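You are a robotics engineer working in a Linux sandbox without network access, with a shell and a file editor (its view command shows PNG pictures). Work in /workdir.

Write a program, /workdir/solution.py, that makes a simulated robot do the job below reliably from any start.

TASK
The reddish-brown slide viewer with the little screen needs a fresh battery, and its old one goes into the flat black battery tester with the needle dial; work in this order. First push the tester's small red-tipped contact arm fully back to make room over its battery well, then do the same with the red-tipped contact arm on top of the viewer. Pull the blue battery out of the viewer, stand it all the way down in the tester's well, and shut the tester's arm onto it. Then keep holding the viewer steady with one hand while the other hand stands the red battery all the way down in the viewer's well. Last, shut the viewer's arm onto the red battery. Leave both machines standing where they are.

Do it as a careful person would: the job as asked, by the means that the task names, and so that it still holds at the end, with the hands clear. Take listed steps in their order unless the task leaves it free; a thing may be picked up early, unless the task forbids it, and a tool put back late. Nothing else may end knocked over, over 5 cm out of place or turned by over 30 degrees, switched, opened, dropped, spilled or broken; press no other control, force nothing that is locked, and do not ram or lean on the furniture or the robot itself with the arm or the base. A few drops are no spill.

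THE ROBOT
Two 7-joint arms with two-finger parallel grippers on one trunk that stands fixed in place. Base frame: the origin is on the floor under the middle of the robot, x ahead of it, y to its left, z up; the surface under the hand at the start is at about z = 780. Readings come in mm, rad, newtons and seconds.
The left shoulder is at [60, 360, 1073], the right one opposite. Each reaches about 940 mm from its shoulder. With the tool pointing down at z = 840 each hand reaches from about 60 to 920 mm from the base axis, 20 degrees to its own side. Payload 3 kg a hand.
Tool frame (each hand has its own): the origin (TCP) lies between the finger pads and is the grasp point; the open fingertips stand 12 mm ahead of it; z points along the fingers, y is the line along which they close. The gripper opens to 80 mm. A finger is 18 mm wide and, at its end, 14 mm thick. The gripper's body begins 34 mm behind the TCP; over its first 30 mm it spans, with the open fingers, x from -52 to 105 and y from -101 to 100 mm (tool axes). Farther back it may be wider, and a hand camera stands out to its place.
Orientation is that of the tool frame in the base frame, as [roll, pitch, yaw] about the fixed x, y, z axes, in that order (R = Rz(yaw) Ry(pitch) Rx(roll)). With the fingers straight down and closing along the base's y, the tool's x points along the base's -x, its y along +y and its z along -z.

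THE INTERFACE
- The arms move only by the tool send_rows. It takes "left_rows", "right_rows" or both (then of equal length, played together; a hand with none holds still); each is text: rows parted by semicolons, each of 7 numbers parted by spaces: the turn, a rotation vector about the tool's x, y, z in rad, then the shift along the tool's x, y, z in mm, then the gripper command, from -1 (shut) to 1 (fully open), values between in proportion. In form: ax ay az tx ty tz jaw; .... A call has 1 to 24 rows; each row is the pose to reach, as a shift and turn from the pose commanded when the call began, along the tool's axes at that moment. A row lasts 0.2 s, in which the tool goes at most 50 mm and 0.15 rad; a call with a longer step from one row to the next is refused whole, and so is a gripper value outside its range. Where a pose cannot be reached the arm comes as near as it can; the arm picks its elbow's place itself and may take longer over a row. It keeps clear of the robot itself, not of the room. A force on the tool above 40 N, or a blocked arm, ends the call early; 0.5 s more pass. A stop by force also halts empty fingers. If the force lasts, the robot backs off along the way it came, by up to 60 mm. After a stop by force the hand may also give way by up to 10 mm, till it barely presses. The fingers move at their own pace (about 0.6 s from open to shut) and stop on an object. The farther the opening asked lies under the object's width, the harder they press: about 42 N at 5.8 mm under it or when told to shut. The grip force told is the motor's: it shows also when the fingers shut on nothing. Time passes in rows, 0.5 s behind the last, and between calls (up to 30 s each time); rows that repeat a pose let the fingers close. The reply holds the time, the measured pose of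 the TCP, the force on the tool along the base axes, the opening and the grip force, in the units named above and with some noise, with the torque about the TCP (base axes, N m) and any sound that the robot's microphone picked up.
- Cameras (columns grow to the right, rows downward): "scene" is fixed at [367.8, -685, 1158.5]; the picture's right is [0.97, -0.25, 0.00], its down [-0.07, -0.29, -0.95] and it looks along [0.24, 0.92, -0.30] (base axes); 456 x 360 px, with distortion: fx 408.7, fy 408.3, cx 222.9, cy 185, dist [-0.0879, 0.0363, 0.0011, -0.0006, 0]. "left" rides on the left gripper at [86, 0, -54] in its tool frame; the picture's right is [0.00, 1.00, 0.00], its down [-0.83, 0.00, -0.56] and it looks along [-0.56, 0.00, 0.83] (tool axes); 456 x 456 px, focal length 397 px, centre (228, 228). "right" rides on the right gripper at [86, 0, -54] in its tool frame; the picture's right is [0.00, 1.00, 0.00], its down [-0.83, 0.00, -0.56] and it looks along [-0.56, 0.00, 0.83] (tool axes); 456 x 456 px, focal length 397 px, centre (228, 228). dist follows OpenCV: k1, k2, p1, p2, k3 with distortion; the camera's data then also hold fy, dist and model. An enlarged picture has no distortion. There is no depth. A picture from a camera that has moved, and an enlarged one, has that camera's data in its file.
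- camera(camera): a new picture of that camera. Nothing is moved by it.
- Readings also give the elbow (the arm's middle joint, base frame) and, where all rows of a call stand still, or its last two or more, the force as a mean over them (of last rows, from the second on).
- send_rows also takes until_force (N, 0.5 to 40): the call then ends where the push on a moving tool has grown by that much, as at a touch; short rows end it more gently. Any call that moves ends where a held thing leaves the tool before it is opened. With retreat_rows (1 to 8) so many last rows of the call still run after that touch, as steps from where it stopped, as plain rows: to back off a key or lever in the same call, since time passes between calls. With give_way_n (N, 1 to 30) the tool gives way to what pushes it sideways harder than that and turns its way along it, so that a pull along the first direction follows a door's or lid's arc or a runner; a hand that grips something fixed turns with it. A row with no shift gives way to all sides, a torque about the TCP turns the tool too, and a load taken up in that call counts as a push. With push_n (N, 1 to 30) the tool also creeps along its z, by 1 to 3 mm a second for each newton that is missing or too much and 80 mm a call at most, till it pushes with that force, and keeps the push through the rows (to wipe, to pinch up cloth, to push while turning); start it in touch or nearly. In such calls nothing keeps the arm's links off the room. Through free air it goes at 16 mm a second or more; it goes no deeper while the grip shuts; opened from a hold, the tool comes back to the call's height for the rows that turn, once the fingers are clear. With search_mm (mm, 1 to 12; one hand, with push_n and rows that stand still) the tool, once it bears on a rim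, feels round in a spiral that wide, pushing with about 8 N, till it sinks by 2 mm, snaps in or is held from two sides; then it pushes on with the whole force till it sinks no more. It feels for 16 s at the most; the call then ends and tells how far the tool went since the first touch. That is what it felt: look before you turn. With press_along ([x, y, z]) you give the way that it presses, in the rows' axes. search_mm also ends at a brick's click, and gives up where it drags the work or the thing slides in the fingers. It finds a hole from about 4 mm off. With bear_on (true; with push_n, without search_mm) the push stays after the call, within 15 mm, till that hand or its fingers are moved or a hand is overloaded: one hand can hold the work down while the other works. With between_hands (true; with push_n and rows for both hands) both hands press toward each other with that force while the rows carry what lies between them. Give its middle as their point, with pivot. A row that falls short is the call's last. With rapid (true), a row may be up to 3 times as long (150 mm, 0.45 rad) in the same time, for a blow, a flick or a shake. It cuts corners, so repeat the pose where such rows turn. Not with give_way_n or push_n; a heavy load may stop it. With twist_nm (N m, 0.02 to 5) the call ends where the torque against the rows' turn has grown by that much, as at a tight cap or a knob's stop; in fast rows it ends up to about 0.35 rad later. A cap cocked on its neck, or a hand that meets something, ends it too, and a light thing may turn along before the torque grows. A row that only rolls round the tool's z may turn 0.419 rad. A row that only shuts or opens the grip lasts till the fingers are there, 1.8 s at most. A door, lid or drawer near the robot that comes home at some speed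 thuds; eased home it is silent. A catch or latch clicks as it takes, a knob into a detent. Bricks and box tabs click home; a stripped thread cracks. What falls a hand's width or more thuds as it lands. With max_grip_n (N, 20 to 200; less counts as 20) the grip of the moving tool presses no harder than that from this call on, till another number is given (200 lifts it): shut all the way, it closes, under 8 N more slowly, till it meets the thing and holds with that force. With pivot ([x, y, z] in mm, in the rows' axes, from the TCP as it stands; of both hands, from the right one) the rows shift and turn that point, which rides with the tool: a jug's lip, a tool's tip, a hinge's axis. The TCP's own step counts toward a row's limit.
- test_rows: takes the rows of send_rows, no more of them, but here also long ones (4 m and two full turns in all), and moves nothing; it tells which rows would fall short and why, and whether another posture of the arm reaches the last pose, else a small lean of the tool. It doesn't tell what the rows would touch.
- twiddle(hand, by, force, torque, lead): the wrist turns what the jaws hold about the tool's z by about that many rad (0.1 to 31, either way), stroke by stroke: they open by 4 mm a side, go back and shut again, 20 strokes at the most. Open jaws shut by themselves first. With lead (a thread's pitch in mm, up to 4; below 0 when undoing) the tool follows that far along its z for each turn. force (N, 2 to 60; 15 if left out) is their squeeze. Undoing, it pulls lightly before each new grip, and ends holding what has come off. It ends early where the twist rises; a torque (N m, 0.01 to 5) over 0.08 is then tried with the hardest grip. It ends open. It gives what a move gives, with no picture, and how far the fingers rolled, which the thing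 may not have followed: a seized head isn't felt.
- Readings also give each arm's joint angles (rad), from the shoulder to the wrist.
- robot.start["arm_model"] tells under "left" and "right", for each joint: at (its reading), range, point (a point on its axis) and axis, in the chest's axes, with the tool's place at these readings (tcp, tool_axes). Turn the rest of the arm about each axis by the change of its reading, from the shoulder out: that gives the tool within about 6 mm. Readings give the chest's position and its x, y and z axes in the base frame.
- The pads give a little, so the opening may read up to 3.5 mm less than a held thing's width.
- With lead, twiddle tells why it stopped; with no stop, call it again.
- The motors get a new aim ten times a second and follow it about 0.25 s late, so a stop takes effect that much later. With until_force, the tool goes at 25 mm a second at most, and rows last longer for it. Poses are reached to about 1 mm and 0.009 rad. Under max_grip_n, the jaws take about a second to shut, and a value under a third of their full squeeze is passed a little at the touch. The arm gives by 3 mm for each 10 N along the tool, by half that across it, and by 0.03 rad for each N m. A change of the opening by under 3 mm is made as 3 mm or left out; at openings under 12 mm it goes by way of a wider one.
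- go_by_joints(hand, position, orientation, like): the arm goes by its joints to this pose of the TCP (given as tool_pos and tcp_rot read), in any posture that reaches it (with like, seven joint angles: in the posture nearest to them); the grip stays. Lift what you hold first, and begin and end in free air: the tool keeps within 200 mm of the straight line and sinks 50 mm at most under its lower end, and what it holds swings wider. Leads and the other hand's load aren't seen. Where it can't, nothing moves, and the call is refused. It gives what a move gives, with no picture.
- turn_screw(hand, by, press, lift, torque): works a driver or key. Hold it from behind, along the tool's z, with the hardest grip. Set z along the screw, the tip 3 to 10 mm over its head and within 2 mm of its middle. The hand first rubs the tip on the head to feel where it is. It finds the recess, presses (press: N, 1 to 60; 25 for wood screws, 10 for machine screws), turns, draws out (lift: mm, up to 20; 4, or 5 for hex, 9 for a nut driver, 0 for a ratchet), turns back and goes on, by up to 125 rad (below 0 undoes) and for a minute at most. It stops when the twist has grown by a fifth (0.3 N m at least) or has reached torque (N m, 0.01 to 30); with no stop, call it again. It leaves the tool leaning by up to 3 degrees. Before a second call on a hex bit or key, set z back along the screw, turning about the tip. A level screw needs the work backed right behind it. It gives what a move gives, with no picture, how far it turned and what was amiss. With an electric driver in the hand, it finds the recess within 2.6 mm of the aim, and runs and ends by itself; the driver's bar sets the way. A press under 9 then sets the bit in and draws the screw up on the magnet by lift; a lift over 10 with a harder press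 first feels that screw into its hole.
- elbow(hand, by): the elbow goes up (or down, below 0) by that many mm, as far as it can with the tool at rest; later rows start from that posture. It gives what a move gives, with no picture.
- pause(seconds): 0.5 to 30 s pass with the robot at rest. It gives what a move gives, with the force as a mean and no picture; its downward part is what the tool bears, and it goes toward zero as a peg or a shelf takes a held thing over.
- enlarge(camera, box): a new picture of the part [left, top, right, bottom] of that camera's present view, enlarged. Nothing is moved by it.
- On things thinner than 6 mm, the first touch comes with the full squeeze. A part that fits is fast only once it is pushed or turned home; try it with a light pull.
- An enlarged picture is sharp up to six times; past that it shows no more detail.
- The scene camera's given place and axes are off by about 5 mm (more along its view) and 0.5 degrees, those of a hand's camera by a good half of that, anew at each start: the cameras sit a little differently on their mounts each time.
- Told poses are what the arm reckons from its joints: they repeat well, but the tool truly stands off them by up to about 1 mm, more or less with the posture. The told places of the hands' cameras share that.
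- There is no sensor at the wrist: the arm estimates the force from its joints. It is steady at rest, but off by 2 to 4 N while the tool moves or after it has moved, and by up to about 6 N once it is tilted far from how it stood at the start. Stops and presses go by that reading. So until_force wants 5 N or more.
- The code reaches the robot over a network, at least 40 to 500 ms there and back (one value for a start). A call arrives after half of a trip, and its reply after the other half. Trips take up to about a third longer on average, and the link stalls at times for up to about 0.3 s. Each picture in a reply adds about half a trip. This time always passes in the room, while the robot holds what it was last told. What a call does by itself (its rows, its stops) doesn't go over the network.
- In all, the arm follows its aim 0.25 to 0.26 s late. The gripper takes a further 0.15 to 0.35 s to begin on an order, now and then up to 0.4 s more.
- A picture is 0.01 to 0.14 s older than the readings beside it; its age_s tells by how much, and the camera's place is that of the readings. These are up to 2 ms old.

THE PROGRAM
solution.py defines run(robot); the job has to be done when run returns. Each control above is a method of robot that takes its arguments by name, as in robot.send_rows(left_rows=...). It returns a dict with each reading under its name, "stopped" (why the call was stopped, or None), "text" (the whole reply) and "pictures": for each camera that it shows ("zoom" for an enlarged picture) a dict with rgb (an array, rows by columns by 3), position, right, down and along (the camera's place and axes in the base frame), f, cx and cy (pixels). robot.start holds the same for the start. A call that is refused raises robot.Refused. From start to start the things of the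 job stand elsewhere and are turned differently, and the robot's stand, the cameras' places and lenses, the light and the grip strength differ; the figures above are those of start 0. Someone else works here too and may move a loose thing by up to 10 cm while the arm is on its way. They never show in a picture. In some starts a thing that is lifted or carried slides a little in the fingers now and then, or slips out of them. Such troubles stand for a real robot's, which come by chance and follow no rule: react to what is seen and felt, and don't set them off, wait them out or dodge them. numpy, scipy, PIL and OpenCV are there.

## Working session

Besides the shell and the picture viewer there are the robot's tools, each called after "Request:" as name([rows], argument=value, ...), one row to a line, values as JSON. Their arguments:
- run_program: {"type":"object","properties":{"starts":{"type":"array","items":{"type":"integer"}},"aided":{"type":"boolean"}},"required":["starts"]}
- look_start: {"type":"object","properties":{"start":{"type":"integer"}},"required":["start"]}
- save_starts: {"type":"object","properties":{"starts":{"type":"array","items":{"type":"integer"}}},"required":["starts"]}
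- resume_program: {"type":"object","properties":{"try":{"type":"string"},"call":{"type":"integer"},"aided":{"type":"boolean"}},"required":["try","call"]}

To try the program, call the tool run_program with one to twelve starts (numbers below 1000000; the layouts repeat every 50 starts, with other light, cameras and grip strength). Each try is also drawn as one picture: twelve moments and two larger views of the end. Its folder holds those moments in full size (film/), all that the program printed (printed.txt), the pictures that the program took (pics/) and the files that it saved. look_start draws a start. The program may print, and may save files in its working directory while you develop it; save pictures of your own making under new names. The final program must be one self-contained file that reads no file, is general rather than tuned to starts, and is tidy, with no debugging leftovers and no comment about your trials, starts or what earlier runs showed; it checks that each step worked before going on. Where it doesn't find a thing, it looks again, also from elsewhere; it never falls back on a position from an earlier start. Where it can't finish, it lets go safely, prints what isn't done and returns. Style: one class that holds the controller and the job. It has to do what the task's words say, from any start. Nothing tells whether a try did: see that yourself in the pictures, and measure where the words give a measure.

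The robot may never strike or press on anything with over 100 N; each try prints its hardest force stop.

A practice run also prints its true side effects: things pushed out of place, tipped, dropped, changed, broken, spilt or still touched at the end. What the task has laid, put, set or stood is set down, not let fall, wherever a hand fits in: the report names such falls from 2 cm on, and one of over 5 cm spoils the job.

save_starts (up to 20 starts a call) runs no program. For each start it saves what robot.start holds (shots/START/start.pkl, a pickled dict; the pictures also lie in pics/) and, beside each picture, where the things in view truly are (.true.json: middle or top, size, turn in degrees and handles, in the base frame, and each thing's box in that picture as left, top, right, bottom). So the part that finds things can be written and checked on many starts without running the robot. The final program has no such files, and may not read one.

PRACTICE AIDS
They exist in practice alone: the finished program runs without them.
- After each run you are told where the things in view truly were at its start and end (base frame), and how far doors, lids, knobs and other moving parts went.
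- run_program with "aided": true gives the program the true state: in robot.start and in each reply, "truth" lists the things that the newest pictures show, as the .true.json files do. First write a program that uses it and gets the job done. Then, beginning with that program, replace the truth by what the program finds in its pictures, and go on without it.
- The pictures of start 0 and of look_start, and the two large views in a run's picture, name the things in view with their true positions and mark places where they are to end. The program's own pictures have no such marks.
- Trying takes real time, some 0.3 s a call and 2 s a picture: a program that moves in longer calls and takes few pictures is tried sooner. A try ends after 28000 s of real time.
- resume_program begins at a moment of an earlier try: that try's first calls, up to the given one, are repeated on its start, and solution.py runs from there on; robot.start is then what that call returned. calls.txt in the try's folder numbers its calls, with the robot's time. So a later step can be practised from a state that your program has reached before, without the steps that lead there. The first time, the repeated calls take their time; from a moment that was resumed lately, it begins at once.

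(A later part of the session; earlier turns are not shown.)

```bash
cd /workdir && ls && wc -l src/*.py && cat src/00_head.py src/10_kin.py
```

```text
__pycache__
dev
lay.py
mk.sh
mont.py
pics
runs
shots
solution.py
src
src_v1
src_v2
start0
  186 src/00_head.py
  136 src/10_kin.py
  167 src/20_plan.py
  177 src/30_move.py
  239 src/40_see.py
  121 src/50_look.py
  208 src/60_job.py
    4 src/90_run.py
 1238 total
"""Move a slide viewer's old battery into a battery tester and give the viewer a fresh one.

Lengths are in mm, angles in rad. Each machine has a frame of its own: the origin is on the table
under the middle of its well, X runs along the hinge of its contact arm, away from its body, and Y
points to the post that carries the arm.
"""
import cv2
import numpy as np
from scipy.ndimage import gaussian_filter1d
from scipy.spatial.transform import Rotation

UP = np.array([0.0, 0.0, 1.0])
HANDS = ("left", "right")
OTHER = {"left": "right", "right": "left"}
SIDE = {"left": 1, "right": -1}
TABLE = 780.0

BODY = {"tester": ((-105, -45, 0), (25, 35, 40)), "viewer": ((-105, -60, 0), (23, 25, 75))}
CONTROL = {"tester": ((-83, -39, 40), (-41, -11, 52)), "viewer": ((-20, -88, 16), (20, -60, 56))}
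TOP = {"tester": 40.0, "viewer": 75.0}
FLOOR = {"tester": 15.0, "viewer": 45.0}
CELL_RADIUS, CELL_LENGTH = 13.0, 50.0
GRIP_HEIGHT = 45.5
POST_Y = 20.4
TIP_NEAR, TIP_FAR = 28.0, 41.5
ARM_SHUT, ARM_OPEN = np.radians(1.8), np.radians(100)
FINGER_END = np.array([(x, y, 12.0) for x in (-9, 9) for y in (-14, 14)])
ARM_SURFACE = np.array([(x, y, 5) for x in range(-8, 9) for y in np.linspace(TIP_NEAR, TIP_FAR, 14)]
                       + [(x, y, 2) for x in (-5, 0, 5) for y in range(8, 28, 3)])
CELL_GAP = 38.0
CAMERA_PLACE, CAMERA_TILT = np.array([86.0, 0.0, -54.0]), 0.598
HOLD_FORCE = 18.0
GRIPS = np.array([(lean, spin) for lean in (0.03, 0.15, 0.3, 0.45, 0.6) for spin in (np.pi, 0)])
# Ranges of (skew, lean, half turns of spin, place along the battery, cost), and how many to draw from each.
LYING_GRIPS = [((-0.5, 0.86, 1, 43, 0), (0.5, 0.92, 1, 43, 0), 100), ((-0.5, 0.4, 0, 40, 12), (0.5, 0.5, 0, 40, 12), 100),
               ((-1.6, -0.9, 0, 25, 50), (1.6, 0.9, 1, 25, 50), 600)]

# A tint weighs the red, green and blue of a picture; marks are rectangles a little above a machine's top.
BRIGHT, SILVER = np.full(3, 1 / 3), np.array([-0.7, 0, 1])
TINT = {"red": np.array([1.0, -1, 0]), "blue": np.array([-1.0, 0, 1])}
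VIVID = {"red": 0.4, "blue": 0.25}
PAINT = {"tester": -BRIGHT, "viewer": np.array([1.0, -2, 1])}
WELL_MARKS = [((-14.5, -14.5), (14.5, 14.5), 0, -BRIGHT), ((-9.1, -21.3), (9.1, -15), 0.35, BRIGHT)]
MARKS = {"tester": WELL_MARKS + [((-96.7, -5.7), (-26.8, 28.4), 0.3, BRIGHT),
                                 ((-89.5, 19.4), (-33.8, 24.8), 0.3, -BRIGHT)],
         "viewer": WELL_MARKS + [((-91, -3.3), (-35.9, 3.3), 0, -BRIGHT)]}
LABEL_FOOT, LABEL_HEAD, CAP = 1.55, 35.6, 47.3
LABEL_RADIUS, CAP_RADIUS = 12.8, 12.2
TIP_CORNERS = np.array([(x, y, z) for x in (-8, 8) for y in (28, 41) for z in (-0.4, 3.8)])
GRID = 2.5
LOOKOUTS = [("right", 590, -190), ("left", 590, 140), ("right", 440, -330), ("left", 440, 260), ("right", 450, -30),
            ("right", 700, -300), ("left", 700, 30), ("right", 540, -500), ("left", 600, 400)]
NUDGES = [(0, 0, 0), (0, 1.3, 0), (0, -1.3, 0), (1.3, 0, 0), (-1.3, 0, 0), (0, 2.6, 0), (0, -2.6, 0)]


def about_z(angle):
    return Rotation.from_euler("z", angle).as_matrix()


def attitude(heading, lean, spin):
    """Tool axes, fingers down, wrist leaning toward heading; spin 0 puts the camera on that side."""
    angles = np.stack(np.broadcast_arrays(heading, np.pi + lean, np.pi + spin), -1)
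    return Rotation.from_euler("ZYZ", angles.reshape(-1, 3)).as_matrix().reshape(angles.shape[:-1] + (3, 3))


def combinations(*values):
    """Every combination of the given values, one a row."""
    return np.stack(np.meshgrid(*values, indexing="ij"), -1).reshape(-1, len(values))


def grip_offset(turns):
    """From the TCP to the foot of a standing battery held by its head; a leaning hand stands back a little."""
    forward = turns[..., 2] * [1, 1, 0]
    return 8 * forward - GRIP_HEIGHT * UP


def hinge(name):
    return np.array([0.0, POST_Y, FLOOR[name] + CELL_LENGTH])


def arm_axes(angle):
    """Rows: along the hinge, along the contact arm, and the way it opens (machine frame)."""
    return np.array([[1, 0, 0], [0, -np.cos(angle), np.sin(angle)], [0, np.sin(angle), np.cos(angle)]])


def ball_gaps(centres, radii, others, other_radii):
    """Least gap between each set of balls in centres (..., n, 3) and all the other balls."""
    middle = others.reshape(-1, 3).mean(0)
    a, b = (centres - middle).astype("f4"), (others.reshape(-1, 3) - middle).astype("f4")
    squares = a.reshape(-1, 3) @ (-2 * b.T)
    squares += (b * b).sum(1)
    squares += (a * a).sum(-1).reshape(-1, 1)
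    spans = np.sqrt(np.maximum(squares, 0, out=squares), out=squares)
    spans -= np.resize(other_radii, len(b)).astype("f4")
    return (spans.min(1).reshape(a.shape[:-1]) - radii).min(-1)




def cheapest(ways):
    return sorted(ways, key=lambda way: way["cost"])


def favour(ways, others):
    """The ways, of which those are made dear that share their hand and grip with none of the others."""
    shared = {(way["hand"], *way["grip"]) for way in others}
    return [dict(way, cost=way["cost"] + 40 * ((way["hand"], *way["grip"]) not in shared)) for way in ways]


def strokes(corners, tint, spacing=None):
    """A line through the corners as strokes (start, end, tint); the tint is stronger on their left."""
    corners = np.array(corners, float)
    if spacing:
        counts = np.ceil(np.linalg.norm(np.diff(corners, axis=0), axis=1) / spacing).astype(int)
        corners = np.vstack([np.linspace(a, b, n, endpoint=False) for a, b, n in zip(corners, corners[1:], counts)]
                            + [corners[-1]])
    return np.stack([corners[:-1], corners[1:], np.tile(tint, (len(corners) - 1, 1))], 1)


def placed(figure, origin, axes):
    return np.concatenate([origin + figure[:, :2] @ axes.T, figure[:, 2:]], 1)


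def top_figure(name, spacing):
    """The outlines of the marks on a machine's top, in its own frame."""
    return np.vstack([strokes([(a, b, z), (c, b, z), (c, d, z), (a, d, z), (a, b, z)] + TOP[name] * UP, tint, spacing)
                      for (a, b), (c, d), z, tint in MARKS[name]])


def cell_axes(pose):
    """A battery's pose is (x, y, z of its middle, heading, tilt); the third of these axes points to its head."""
    return Rotation.from_euler("ZY", pose[3:]).as_matrix()


def cell_pose(foot, axis):
    return np.r_[foot + axis * CELL_LENGTH / 2, np.arctan2(axis[1], axis[0]), np.arccos(np.clip(axis[2], -1, 1))]


def cell_ends(pose):
    """A battery's foot and the direction to its head."""
    axis = cell_axes(pose)[:, 2]
    return pose[:3] - axis * CELL_LENGTH / 2, axis


def cell_figure(colour, pose, eye):
    """The outlines of a battery's label and silver head as seen from eye."""
    axes, foot = cell_axes(pose), cell_ends(pose)[0]
    x, y, z = (eye - foot) @ axes
    half = np.arccos(min(CELL_RADIUS / np.hypot(x, y), 0.99))
    far = 2 * np.pi - half if z > CAP else -half

    def line(corners, counts, tint):
        angle, height = np.vstack([np.linspace(a, b, n, endpoint=False) for a, b, n in zip(corners, corners[1:], counts)]
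                                  + [corners[-1]]).T
        angle, radius = angle + np.arctan2(y, x), np.interp(height, (LABEL_HEAD, CAP), (LABEL_RADIUS, CAP_RADIUS))
        return strokes(np.c_[radius * np.cos(angle), radius * np.sin(angle), height], tint)

    label = [(-half, LABEL_FOOT), (half, LABEL_FOOT), (half, LABEL_HEAD), (-half, LABEL_HEAD), (-half, LABEL_FOOT)]
    head = [(half, LABEL_HEAD), (half, CAP), (far, CAP), (far, LABEL_HEAD)]
    return placed(np.vstack([line(label, (14, 10, 14, 10), TINT[colour]), line(head, (3, 14, 3), SILVER)]), foot, axes)


def sample(image, pixels):
    maps = pixels.reshape(-1, pixels.shape[-2], 2).astype("f4")
    return cv2.remap(image, maps, None, cv2.INTER_LINEAR, borderMode=cv2.BORDER_REPLICATE).reshape(pixels.shape[:-1] + (3,))


def across(ends):
    """Middles of strokes in a picture, and the directions to their left."""
    way = ends[..., 1, :] - ends[..., 0, :]
    return ends.mean(-2), way[..., ::-1] * [1, -1] / (np.linalg.norm(way, axis=-1, keepdims=True) + 1e-9)


def solve(misfits, trust, values, prior, spread, tolerance):
    """Robust least squares: values within about spread of prior at which the misfits, in pixels, vanish."""
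    for _ in range(5):
        now = misfits(values)
        slopes = np.stack([(misfits(values + 1e-3 * step) - now) * 1e3 for step in np.diag(spread)])
        weighted = slopes * trust / (1 + (now / tolerance) ** 2) ** 2
        pull = weighted @ now + (values - prior) / np.maximum(spread, 1e-6)
        values = values - spread * np.linalg.solve(weighted @ slopes.T + np.eye(len(values)), pull)
    return values


def trusted(fit, shown=25, share=0.55):
    return fit["shown"] >= shown and fit["share"] >= share
class BatterySwap:
    def __init__(self, robot):
        self.robot = robot
        self.state = robot.start
        self.random = np.random.default_rng(1)
        self.chain = {hand: self.read_chain(hand) for hand in HANDS}
        self.aim = {hand: self.tool(hand) for hand in HANDS}
        self.jaw = {hand: 1.0 for hand in HANDS}
        self.rest = {hand: self.reach(hand, np.array([[380, 470 * SIDE[hand], 1080]]),
                                      attitude([np.pi], 0, 0))[0][0] for hand in HANDS}
        self.table = TABLE
        self.mount = {hand: np.zeros(6) for hand in HANDS}
        self.machine = {}
        self.angle = {"tester": 0.0, "viewer": ARM_SHUT}
        self.loaded = {"tester": None, "viewer": "blue"}
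        self.loose = {}
        self.carried = {hand: None for hand in HANDS}
        self.holding = None

    # ---------------------------------------------------------------- kinematics

    def read_chain(self, hand):
        model = self.state["arm_model"][hand]
        axes, origin = np.array(self.state["chest axes"]), np.array(self.state["chest position"])
        axis = np.array(model["axis"]) @ axes
        axis /= np.linalg.norm(axis, axis=1, keepdims=True)
        limits = np.array(model["range"]) + [0.16, -0.16]
        limits[3, 0] = 0.62
        return dict(at=np.array(model["at"]), low=limits[:, 0], high=limits[:, 1], axis=axis,
                    cross=np.cross(np.eye(3), axis[:, None]), point=np.array(model["point"]) @ axes + origin,
                    tcp=np.array(model["tcp"]) @ axes + origin,
                    tool=Rotation.from_matrix((np.array(model["tool_axes"]) @ axes).T).as_matrix())

    def forward(self, hand, joints):
        """Points and axes of the joints, the TCP and the tool axes for postures (n, 7)."""
        chain = self.chain[hand]
        turn, shift, points, axes = np.eye(3)[None], np.zeros((len(joints), 3)), [], []
        for j, cross in enumerate(chain["cross"]):
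            points.append(turn @ chain["point"][j] + shift)
            angle = (joints[:, j] - chain["at"][j])[:, None, None]
            turn = turn @ (np.eye(3) + np.sin(angle) * cross + (1 - np.cos(angle)) * (cross @ cross))
            axes.append(turn @ chain["axis"][j])
            shift = points[-1] - turn @ chain["point"][j]
        return np.stack(points, 1), np.stack(axes, 1), turn @ chain["tcp"] + shift, turn @ chain["tool"]

    def reach(self, hand, places, turns, joints=None, variety=0.0):
        """Postures for n tool poses, and which of the poses they attain; variety scatters elbow and wrist."""
        chain = self.chain[hand]
        if joints is None:
            way = places - chain["point"][0]
            joints = np.tile([0, 0.4, 0, 1.7, 0, 1.0, 0], (len(places), 1))
            joints[:, 0] = -SIDE[hand] * np.arctan2(way[:, 1], way[:, 0])
            swivel, roll = variety * self.random.normal(size=(2, len(places)))
            joints += np.outer(swivel, [-0.8, 0, 1, 0, 0, 0, 0]) + np.outer(roll, [0, 0, 0, 0, 2, 0, 0])
            _, axes, _, tool = self.forward(hand, joints)
            rest = tool.transpose(0, 2, 1) @ turns
            roll = np.arctan2(rest[:, 1, 0] - rest[:, 0, 1], rest[:, 0, 0] + rest[:, 1, 1])
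            middle = (chain["low"][6] + chain["high"][6]) / 2
            joints[:, 6] = (roll * np.sum(axes[:, 6] * tool[:, :, 2], 1) - middle + np.pi) % (2 * np.pi) + middle - np.pi
        joints, busy = np.clip(joints, chain["low"], chain["high"]), np.arange(len(places))
        for _ in range(25):
            if not len(busy):
                break
            points, axes, tcp, tool = self.forward(hand, joints[busy])
            twist = Rotation.from_matrix(turns[busy] @ tool.transpose(0, 2, 1)).as_rotvec()
            error = np.hstack([(places[busy] - tcp) / 300, twist])
            motion = np.concatenate([np.cross(axes, tcp[:, None] - points) / 300, axes], 2)
            step = motion @ np.linalg.solve(motion.transpose(0, 2, 1) @ motion + 0.002 * np.eye(6), error[..., None])
            step = step[..., 0] * np.minimum(1, 0.4 / (np.abs(step).max(1) + 1e-9))
            short = np.abs(error).max(1) > 0.002
            busy = busy[short]
            joints[busy] = np.clip(joints[busy] + step[short], chain["low"], chain["high"])
        return joints, ~np.isin(np.arange(len(places)), busy)

    # ---------------------------------------------------------------- clearances

    def balls(self, hand, joints, gap=0.0, load=None):
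        """Balls that cover the arm at postures (n, 7); the first eight are the fingers and their load."""
        side = SIDE[hand]
        parts = [(0, k * (gap / 2 + y), z, r) for k in (-1, 1) for y, z, r in ((7, 3, 11), (12, -14, 12), (16, -27, 12))]
        parts += [(*(load[0] + load[1] * along), 16) if load else (0, 0, 0, 5) for along in (12, 36)]
        parts += [(x, y, -42, 9) for x in (-11, 11) for y in np.linspace(-92, 92, 12)]
        parts += [(0, y, z, 24) for y in np.linspace(-80, 80, 7) for z in (-59, -84)]
        parts += [(-40, y, z, 14) for y in (-6, 6) for z in (-55, -74)]
        parts += [(45, 0, -84, 12), (65, 0, -75, 12), (92, 0, -64, 26), (0, side * 64, -130, 31), (0, -side * 76, -114, 26)]
        parts += [(0, 0, z, r) for z, r in ((-125, 47), (-160, 50), (-200, 52), (-245, 52))]
        parts = np.array(parts, float)
        points, axes, tcp, tool = self.forward(hand, joints)
        shoulder, upper, elbow, wrist = points[:, 0], points[:, 2], points[:, 3], points[:, 4]
        along, across = side * axes[:, 4], -side * axes[:, 5]
        links = [(wrist + along * a + across * b, r) for a, b, r in (
            (0, 0, 62), (0, 45, 62), (0, 92, 60), (70, 80, 48), (130, 65, 48), (190, 35, 55), (250, 0, 62),
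            (310, 0, 65), (370, 0, 65))]
        links += [(elbow + axes[:, 3] * k, 66) for k in (-50, 50)]
        links += [(shoulder + (upper - shoulder) * k, 70) for k in (0.3, 0.6, 0.9)]
        centres = np.concatenate([parts[:, :3] @ tool.transpose(0, 2, 1) + tcp[:, None],
                                  np.stack([centre for centre, _ in links], 1)], 1)
        return centres, np.r_[parts[:, 3], [radius for _, radius in links]]

    def present_balls(self, hand, joints=None):
        joints = self.joints(hand)[None] if joints is None else joints
        return self.balls(hand, joints, self.state[hand + "_gripper_width"], self.carried[hand])

    def frame(self, name):
        return self.machine[name][:3], about_z(self.machine[name][3])

    def boxes(self):
        """What stands on the table, as (owner, part, origin, axes, low corner, high corner)."""
        found = []
        for name in self.machine:
            origin, axes = self.frame(name)
            pivot = hinge(name)
            parts = {"body": BODY[name], "control": CONTROL[name], "post": ((-9, 17, 0), (9, 24, pivot[2] + 4))}
            if self.loaded[name]:
                parts["cell"] = ((-13, -13, 0), (13, 13, pivot[2]))
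            found += [(name, part, origin, axes, *corners) for part, corners in parts.items()]
            found.append((name, "arm", origin + axes @ pivot, axes @ arm_axes(self.angle[name]).T,
                          (-8, 0, 0), (8, TIP_FAR, 6)))
        return found + [(colour, "cell", pose[:3], cell_axes(pose), (-15, -15, -25), (15, 15, 27))
                        for colour, pose in self.loose.items()]

    def room_gaps(self, centres, radii, touched=lambda owner, part: False):
        """Least gap to the room for each set of balls; the fingers may meet the parts that touched names."""
        crowded = np.interp(centres[..., 0] + radii / 2, [770, 785, 850, 860, 920, 960], [0, 55, 55, 85, 85, 260])
        crowded = np.maximum(crowded, np.interp(np.abs(centres[..., 1]), [400, 440], [0, 35]))
        gaps = centres[..., 2] - self.table - crowded
        if touched("table", "top"):
            gaps[..., :8] = np.inf
        gaps = np.minimum(gaps, np.hypot(centres[..., 0], centres[..., 1]) - 130)
        for owner, part, origin, axes, low, high in self.boxes():
            first = 8 if touched(owner, part) else 0
            local = (centres[..., first:, :] - origin) @ axes
            outside = np.linalg.norm(local - np.clip(local, low, high), axis=-1)
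            gaps[..., first:] = np.minimum(gaps[..., first:], outside)
        return (gaps - radii).min(-1)
```

```bash
cd /workdir && cat src/20_plan.py src/30_move.py
```

```text
    # ---------------------------------------------------------------- planning

    def feasible(self, hand, turns, paths, costs, touched, variety, gap=0.0, **notes):
        """The ways (fixed tool axes, a path that starts in free air) that the hand can follow, cheapest first."""
        keep, joints, postures, balls = np.arange(len(turns)), None, [], []
        rooms = np.full(len(turns), np.inf)
        for k in range(paths.shape[1]):
            joints, good = self.reach(hand, paths[keep, k], turns[keep], joints, variety)
            centres, radii = self.balls(hand, joints, gap)
            rooms = np.minimum(rooms, self.room_gaps(centres, radii, touched))
            good &= rooms > 2
            postures, balls = [p[good] for p in postures + [joints]], [b[good] for b in balls + [centres]]
            keep, joints, rooms = keep[good], joints[good], rooms[good]
        chain = self.chain[hand]
        slack = np.min([np.minimum(p - chain["low"], chain["high"] - p).min(1) for p in postures], 0)
        costs = (costs[keep] + 0.5 * np.maximum(12 - rooms, 0) + 25 * np.maximum(0.2 - slack, 0)
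                 + 2 * joints[:, 2] ** 2 + joints[:, 4] ** 2)
        return [dict(hand=hand, turn=turns[keep[i]], path=paths[keep[i]], joints=postures[0][i], cost=costs[i],
                     balls=np.stack([b[i] for b in balls]), radii=radii,
                     **{key: values[keep[i]] for key, values in notes.items()}) for i in np.argsort(costs)]

    def nearby(self, ways):
        """The ways, made dearer by how far their arm has to go to reach them."""
        return [dict(way, cost=way["cost"] + np.abs(way["joints"] - self.joints(way["hand"])).sum()) for way in ways]

    def ways_to_hold(self, name, hand, effort):
        """Ways to press the shut fingertips on a free patch of the machine's top."""
        origin, axes = self.frame(name)
        low, high = np.array(BODY[name], float)[:, :2]
        spots = np.clip(self.random.uniform(low, high, (3000 * effort, 2)), low + 11, high - 11)
        slot = (name == "viewer") & (np.abs(spots[:, 1]) < 8)
        spots = spots[~slot & ((spots[:, 0] < -35) | (spots[:, 1] < -35))]
        heading, lean = self.random.uniform((0, 0.15), (2 * np.pi, 1.35), (len(spots), 2)).T
        turns = attitude(heading, lean, self.random.choice([0, np.pi], len(spots)))
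        edge = 12 * turns[:, :, 2] - 9 * turns[:, :, 0] * np.sign(turns[:, 2:, 0])
        places = origin + np.c_[spots, np.full(len(spots), TOP[name])] @ axes.T - edge
        costs = 4 * lean ** 2 + 0.06 * np.abs(spots - (low + high) / 2).sum(1)
        return self.feasible(hand, turns, np.stack([places + 50 * UP, places], 1), costs,
                             lambda owner, part: (owner, part) == (name, "body"), 0.2 * effort ** 0.7, name=np.full(len(spots), name))

    def push_place(self, name, turn, angle, anchor, spot, opening):
        """TCP at which the shut fingertips meet the arm, their anchor over spot (all in the machine frame)."""
        axes = arm_axes(angle)
        away = axes[2] * (-1 if opening else 1)
        place = hinge(name) + np.r_[spot, 0] @ axes - anchor
        surface = ARM_SURFACE * [1, 1, 0 if opening else 1] + [0, 0, 0.5]
        starts, way = (hinge(name) + surface @ axes - place) @ turn, away @ turn + 1e-9
        bounds = (np.array([[-9, -14, -12], [9, 14, 12]])[:, None] - starts) / way
        enter, leave = bounds.min(0).max(1), bounds.max(0).min(1)
        return place - away * enter[enter < leave].min()

    def opening_path(self, name, turn):
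        """TCP places that bring a fingertip corner under the arm's tip and carry it back to its stop."""
        corners = FINGER_END @ turn.T
        anchor = corners[np.argmax(corners[:, 1] + corners[:, 2])]
        outward = -turn[:, 2] * [1, 1, 0] / np.hypot(*turn[:2, 2])
        bearing = np.degrees(np.arctan2(outward[0], -outward[1]))
        across = np.sign(bearing) * np.interp(abs(bearing), [0, 20, 45, 70, 90], [14, 9, 6.5, 4.5, 3])
        sweep = []
        for angle in np.linspace(self.angle[name], ARM_OPEN + 0.06, 10):
            deeper = 3 * np.clip(angle / 0.4, 0, 1)
            sweep.append(self.push_place(name, turn, angle, anchor, (across - np.sign(across) * deeper, 36 - deeper), True))
        entry = sweep[0] - 6 * arm_axes(self.angle[name])[2]
        entry[2] = max(entry[2], TOP[name] + 3 - corners[:, 2].min())
        aside = entry + 14 * outward
        return np.array([aside + 65 * UP - 15 * turn[:, 2], aside, entry] + sweep[1:])

    def shutting_path(self, name, turn):
        """TCP places that bring the fingertips behind the arm and carry it down onto the battery."""
        corners = FINGER_END @ turn.T
        weights = np.exp(-(corners[:, 1] + corners[:, 2]) / 4)
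        anchor = weights @ corners / weights.sum()
        sweep = [self.push_place(name, turn, angle, anchor, (0, 32 + 3 * np.cos(angle)), False)
                 for angle in np.linspace(self.angle[name], ARM_SHUT, 10)]
        behind = sweep[0] + 7 * arm_axes(self.angle[name])[2]
        return np.array([behind + 50 * UP, behind + 20 * UP, behind] + sweep[1:])

    def ways_to_swing(self, name, opening, effort):
        """Ways for either hand to push the contact arm open or shut."""
        origin, axes = self.frame(name)
        leans = (0.45, 1.05) if opening else (0.03, 0.7)
        bearing, lean = self.random.uniform((-2.1, leans[0]), (2.1, leans[1]), (100 * effort, 2)).T
        spin = self.random.choice([0, np.pi], len(lean))
        local = attitude(bearing - np.pi / 2, lean, spin)
        make = self.opening_path if opening else self.shutting_path
        paths = origin + np.array([make(name, turn) for turn in local]) @ axes.T
        costs = 4 * (spin == 0) + 8 * np.abs(lean - (0.7 if opening else 0.25))
        return [way for hand in HANDS for way in self.feasible(
            hand, axes @ local, paths[:, [0, 1, 2, 5, 8, 11]], costs,
            lambda owner, part: owner == name and part != "control", 0.15 * effort ** 0.7)]

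    def ways_at_well(self, name, effort):
        """Ways to have the fingers round the head of a battery that stands in the well; the carried one, if any."""
        origin, axes = self.frame(name)
        carrier, grips = self.carrier(), GRIPS
        if carrier:
            foot, axis = self.carried[carrier]
            if -foot @ axis < GRIP_HEIGHT - 4:
                return []
            lean = np.arctan2(axis[0], -axis[2])
            grips = np.array([(lean, np.pi), (-lean, 0)])
        grips = np.tile(grips, (90 * effort // len(grips), 1))
        lean, spin = grips.T
        skew = self.random.uniform(-0.44, 0.44, len(grips))
        turns = axes @ attitude(skew - np.pi / 2, lean, spin)
        places = origin + FLOOR[name] * UP - (turns @ foot if carrier else grip_offset(turns))
        costs = 25 * skew ** 2 + 8 * np.abs(lean - 0.25) + 2 * (spin == 0)
        ways = [way for hand in ([carrier] if carrier else HANDS) for way in self.feasible(
            hand, turns, places[:, None] + np.outer([85, 40, 0], UP), costs,
            lambda owner, part: owner == name and part != "control", 0.15 * effort ** 0.7, CELL_GAP, grip=grips)]
        return self.nearby(ways) if carrier else ways

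    def ways_to_pick(self, colour, effort):
        """Ways to grip a loose battery: by its head if it stands, else so that it can be stood up or at least moved."""
        pose = self.loose[colour]
        foot, axis = cell_ends(pose)
        if axis[2] > 0.5:
            grips = np.tile(GRIPS, (40 * effort, 1))
            turns = attitude(self.random.uniform(0, 2 * np.pi, len(grips)), *grips.T)
            places, costs, gaps = foot - grip_offset(turns), np.zeros(len(grips)), self.random.choice([40, 56], len(grips))
        else:
            skew, lean, spin, along, costs = np.vstack([self.random.uniform(low, high, (count * effort, 5))
                                                        for low, high, count in LYING_GRIPS]).T
            grips = np.c_[lean, np.pi * np.round(spin)]
            turns, places = attitude(pose[3] + skew, *grips.T), foot + np.outer(along, axis) + 4 * UP
            costs = costs + 30 * np.sin(2 * skew) ** 2 + 15 * np.abs(skew)
            gaps = np.array([40, 56, 72])[np.digitize(np.abs(skew) + self.random.uniform(0, 0.3, len(skew)), (0.2, 0.75))]
        return [dict(way, gap=gap) for hand in HANDS for gap in set(gaps) for mine in [gaps == gap] for way in self.feasible(
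            hand, turns[mine], places[mine, None] + np.outer([85, 40, 0], UP), costs[mine] + 6 * (gap == 40),
            lambda owner, part: owner in (colour, "table"), 0.1 * effort, gap, grip=grips[mine])]

    def ways_to_set_down(self, hand):
        """Ways to put the carried battery on a free patch of the table, upright if the grip allows it."""
        foot, axis = self.carried[hand]
        x, y, heading, lying = self.random.uniform((450, -250, 0, 0), (620, 250, 2 * np.pi, 1), (700, 4)).T
        lying, lean = (lying < 0.3) | (abs(axis[1]) > 0.5), np.arctan2(axis[0], -axis[2])
        turns = attitude(heading, (lean - np.copysign(np.pi / 2, lean) * lying) * (abs(axis[1]) < 0.5), np.pi)
        spots = np.c_[x, y, self.table + CELL_RADIUS * lying]
        room = self.room_gaps(spots[:, None], np.zeros(1), lambda owner, part: owner == "table")
        costs = 0.02 * np.abs(y) + 0.3 * np.maximum(120 - room, 0) + lying * (50 + 8 * (turns @ axis)[:, 0])
        return cheapest(self.nearby(self.feasible(hand, turns, (spots - turns @ foot)[:, None] + np.outer([85, 40, 0], UP),
                                                  costs, lambda owner, part: owner == "table", 0.15, 72, lying=lying)))

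    def pair_up(self, name, ways_for):
        """The best of the ways together with a hold of the other hand that leaves it room, or (None, None)."""
        best, chosen = np.inf, (None, None)
        for effort in (1, 5):
            holds = {}
            for way in cheapest(ways_for(effort)):
                if way["cost"] >= best:
                    break
                hand = OTHER[way["hand"]]
                if hand not in holds:
                    holds[hand] = self.ways_to_hold(name, hand, effort) + [self.holding] * self.holds(hand, name)
                options = [hold for hold in holds[hand] if hold["cost"] + way["cost"] < best]
                if not options:
                    continue
                centres, radii = np.stack([hold["balls"][-1] for hold in options]), options[0]["radii"]
                near = np.flatnonzero(ball_gaps(centres[:, ::4], radii[::4], way["balls"][-1], way["radii"]) > 8)
                for i, gap in zip(near, ball_gaps(centres[near], radii, way["balls"], way["radii"])):
                    cost = way["cost"] + options[i]["cost"] + max(28 - gap, 0)
                    if gap > 8 and cost < best:
                        best, chosen = cost, (way, options[i])
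            if best < 22:
                break
        return chosen

    # ---------------------------------------------------------------- moving

    def tool(self, hand):
        return (np.array(self.state[hand + "_tool_pos"], float),
                Rotation.from_euler("xyz", self.state[hand + "_tcp_rot"]).as_matrix())

    def joints(self, hand):
        return np.array(self.state[hand + "_joint angles"], float)

    def carrier(self):
        return next((hand for hand in HANDS if self.carried[hand]), None)

    def holds(self, hand, name=None):
        """Whether the hand bears on a machine, or on the one named."""
        return bool(self.holding) and self.holding["hand"] == hand and name in (None, self.holding["name"])

    def settle_aim(self, hand, reply, place, turn):
        """Keep track of the commanded pose, from which the next rows count. True if the hand got there."""
        self.state = reply
        for side in HANDS:
            if reply[side + "_gripper_width"] < 1.5 * CELL_RADIUS:
                self.carried[side] = None
        reached, axes = self.tool(hand)
        twist = Rotation.from_matrix(axes.T @ turn).magnitude()
        arrived = not reply["stopped"] and np.linalg.norm(reached - place) < 2.5 and twist < 0.03
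        self.aim[hand] = (place, turn) if arrived else (reached, axes)
        return arrived

    def follow(self, hand, places, step=40.0, jaw=None, linger=0, **options):
        """Move through the places in straight lines, at most step mm a row. True if the hand got there."""
        start, turn = self.aim[hand]
        self.jaw[hand] = self.jaw[hand] if jaw is None else jaw
        points = [start]
        for place, most in zip(places, np.resize(step, len(places))):
            count = max(1, int(np.ceil(np.linalg.norm(place - points[-1]) / most)))
            points += list(np.linspace(points[-1], place, count + 1)[1:])
        points = points[1:] + [points[-1]] * linger
        for first in range(0, len(points), 24):
            start, axes = self.aim[hand]
            part = points[first:first + 24]
            twist = Rotation.from_matrix(axes.T @ turn).as_rotvec()
            rows = ";".join(" ".join(f"{value:.4f}" for value in (*twist, *((point - start) @ axes), self.jaw[hand]))
                            for point in part)
            arrived = self.settle_aim(hand, self.robot.send_rows(**{hand + "_rows": rows}, **options), part[-1], turn)
            if self.state["stopped"]:
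                return False
        return arrived

    def rise(self, hand, height):
        """Take the tool straight up to a height, slowly at first."""
        place = self.aim[hand][0]
        lift = max(height - place[2], 0)
        return self.follow(hand, place + np.outer([0.4, 1], UP) * lift, step=[9, 25])

    def set_jaw(self, hand, gap):
        if self.jaw[hand] != gap / 40 - 1:
            self.follow(hand, [], jaw=gap / 40 - 1, linger=1)

    def gaps(self, hand, postures):
        """For each posture, the gap to the room and the gap to the other arm."""
        centres, radii = self.present_balls(hand, postures)
        return np.stack([self.room_gaps(centres, radii), ball_gaps(centres, radii, *self.present_balls(OTHER[hand]))], 1)

    def lifted(self, hand, joints, lifts):
        """The postures with the tool so much higher."""
        _, _, places, turns = self.forward(hand, joints)
        return self.reach(hand, places + np.outer(lifts, UP), turns, joints)[0]

    def route(self, hand, goal):
        """Postures to pass on a free way to the goal posture, or None: straight there, in an arch, or round about."""
        ends = np.array([self.joints(hand), goal])
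        end_gaps = self.gaps(hand, ends)
        if end_gaps[1].min() < 1:
            return None

        def free_part(a, b):
            postures = np.linspace(a, b, 3 + int(np.abs(b - a).max() / 0.05))
            from_ends = np.abs(postures[:, None] - ends).max(2)[..., None]
            wanted = np.minimum(28, (end_gaps - 3 + 25 * from_ends).min(1))
            free = np.r_[True, (self.gaps(hand, postures) > wanted).all(1)[1:], False]
            return postures[free.argmin() - 1], free[:-1].all()

        arches = ([ends[0], *self.lifted(hand, ends, [lift, lift]), goal] for lift in (0, 40, 80, 130))
        passed = next((arch for arch in arches if all(free_part(a, b)[1] for a, b in zip(arch, arch[1:]))), None)
        passed, stops = passed or self.detour(hand, ends, free_part), []
        while len(passed) > 1:
            last = next(i for i in range(len(passed) - 1, 0, -1) if i == 1 or free_part(passed[0], passed[i])[1])
            passed = passed[last:]
            stops.append(passed[0])
        return stops or None

    def detour(self, hand, ends, free_part):
        """Postures that join the two ends, if any are found; a random tree grows from each till they meet."""
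        chain, trees = self.chain[hand], ([[ends[0]]], [[ends[1]]])

        def grow(tree, target):
            branch = min(tree, key=lambda branch: np.linalg.norm(branch[-1] - target))
            posture, arrived = free_part(branch[-1], target)
            if arrived or np.abs(posture - branch[-1]).max() > 0:
                tree.append(branch + [posture])
            return arrived

        for turn in range(500):
            near, far = trees[turn % 2], trees[1 - turn % 2]
            tip = near[self.random.integers(len(near))][-1]
            target = tip + self.random.uniform(0, 0.6) * (self.rest[hand] - tip) + self.random.normal(0, 0.15, 7)
            grow(near, np.clip(target, chain["low"], chain["high"]))
            if grow(far, near[-1][-1]):
                return trees[0][-1] + trees[1][-1][::-1]
        return []

    def hop(self, hand, goal, pose=None):
        """Go to the posture on a straight line in joint space, in parts where the tool would stray or sink."""
        start = self.joints(hand)
        _, _, places, turns = self.forward(hand, np.linspace(start, goal, 11))
        stray = np.linalg.norm(places - np.linspace(places[0], places[-1], 11), axis=1).max()
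        if stray > 170 or places[:, 2].min() < places[[0, -1], 2].min() - 35:
            return self.hop(hand, (start + goal) / 2) and self.hop(hand, goal, pose)
        place, turn = pose or (places[-1], turns[-1])
        try:
            reply = self.robot.go_by_joints(hand=hand, position=place.tolist(), like=goal.tolist(),
                                            orientation=Rotation.from_matrix(turn).as_euler("xyz").tolist())
        except self.robot.Refused:
            return False
        return self.settle_aim(hand, reply, place, turn)

    def go(self, hand, goal, pose=None):
        stops = self.route(hand, goal)
        return stops is not None and all(self.hop(hand, stop) for stop in stops[:-1]) and self.hop(hand, goal, pose)

    def park(self, hand):
        """Take the arm to its own side, the other one first if that one bars the way."""
        if np.abs(self.joints(hand) - self.rest[hand]).max() < 0.2 or self.go(hand, self.rest[hand]):
            return True
        other = OTHER[hand]
        return not self.holds(other) and self.go(other, self.rest[other]) and self.go(hand, self.rest[hand])

    def take_up(self, way):
        """Bring the hand to the start of a way; the other arm is sent aside if it is idle and near, or else in the way."""
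        hand, other, pose = way["hand"], OTHER[way["hand"]], (way["path"][0], way["turn"])
        gap = ball_gaps(way["balls"], way["radii"], *self.present_balls(other)).min()
        if self.holds(other):
            return self.go(hand, way["joints"], pose)
        if self.carried[other]:
            roomy = gap > 6
        else:
            roomy = min(gap, self.gaps(hand, np.linspace(self.joints(hand), way["joints"], 10))[1:, 1].min()) > 30
        return roomy and self.go(hand, way["joints"], pose) or self.park(other) and self.go(hand, way["joints"], pose)

    def hold(self, way):
        """Press one hand's fingertips on a machine's top and leave them bearing on it."""
        hand, name = way["hand"], way["name"]
        self.set_jaw(hand, 0)
        spot = way["path"][-1] - self.machine[name][:3]
        if not (self.take_up(way) and self.check_machine(self.view(hand), name)):
            return False
        spot = spot + self.machine[name][:3]
        self.holding = dict(way, cost=0)
        self.follow(hand, [spot + 20 * UP], step=30)
        self.follow(hand, [spot + 5 * UP, spot - 5 * UP], step=[5, 2.5], until_force=7)
        if abs(self.tool(hand)[0][2] - spot[2]) > 3.5:
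            return False
        self.follow(hand, [], linger=4, push_n=HOLD_FORCE, bear_on=True, press_along=(-way["turn"][2]).tolist())
        self.holding["balls"] = self.present_balls(hand)[0]
        return self.still_held()

    def still_held(self):
        return bool(self.holding) and self.state[self.holding["hand"] + "_wrist_force"][2] > 0.4 * HOLD_FORCE

    def let_go(self):
        """Lift the hand that bears on a machine, as far as the other arm leaves room."""
        if self.holding:
            hand, self.holding = self.holding["hand"], None
            self.aim[hand], lifts = self.tool(hand), np.array([20, 30, 40, 50])
            gaps = self.gaps(hand, self.lifted(hand, np.tile(self.joints(hand), (4, 1)), lifts))[:, 1]
            self.rise(hand, self.aim[hand][0][2] + lifts[np.argmax(np.minimum(gaps, 12) + lifts / 100)])
```

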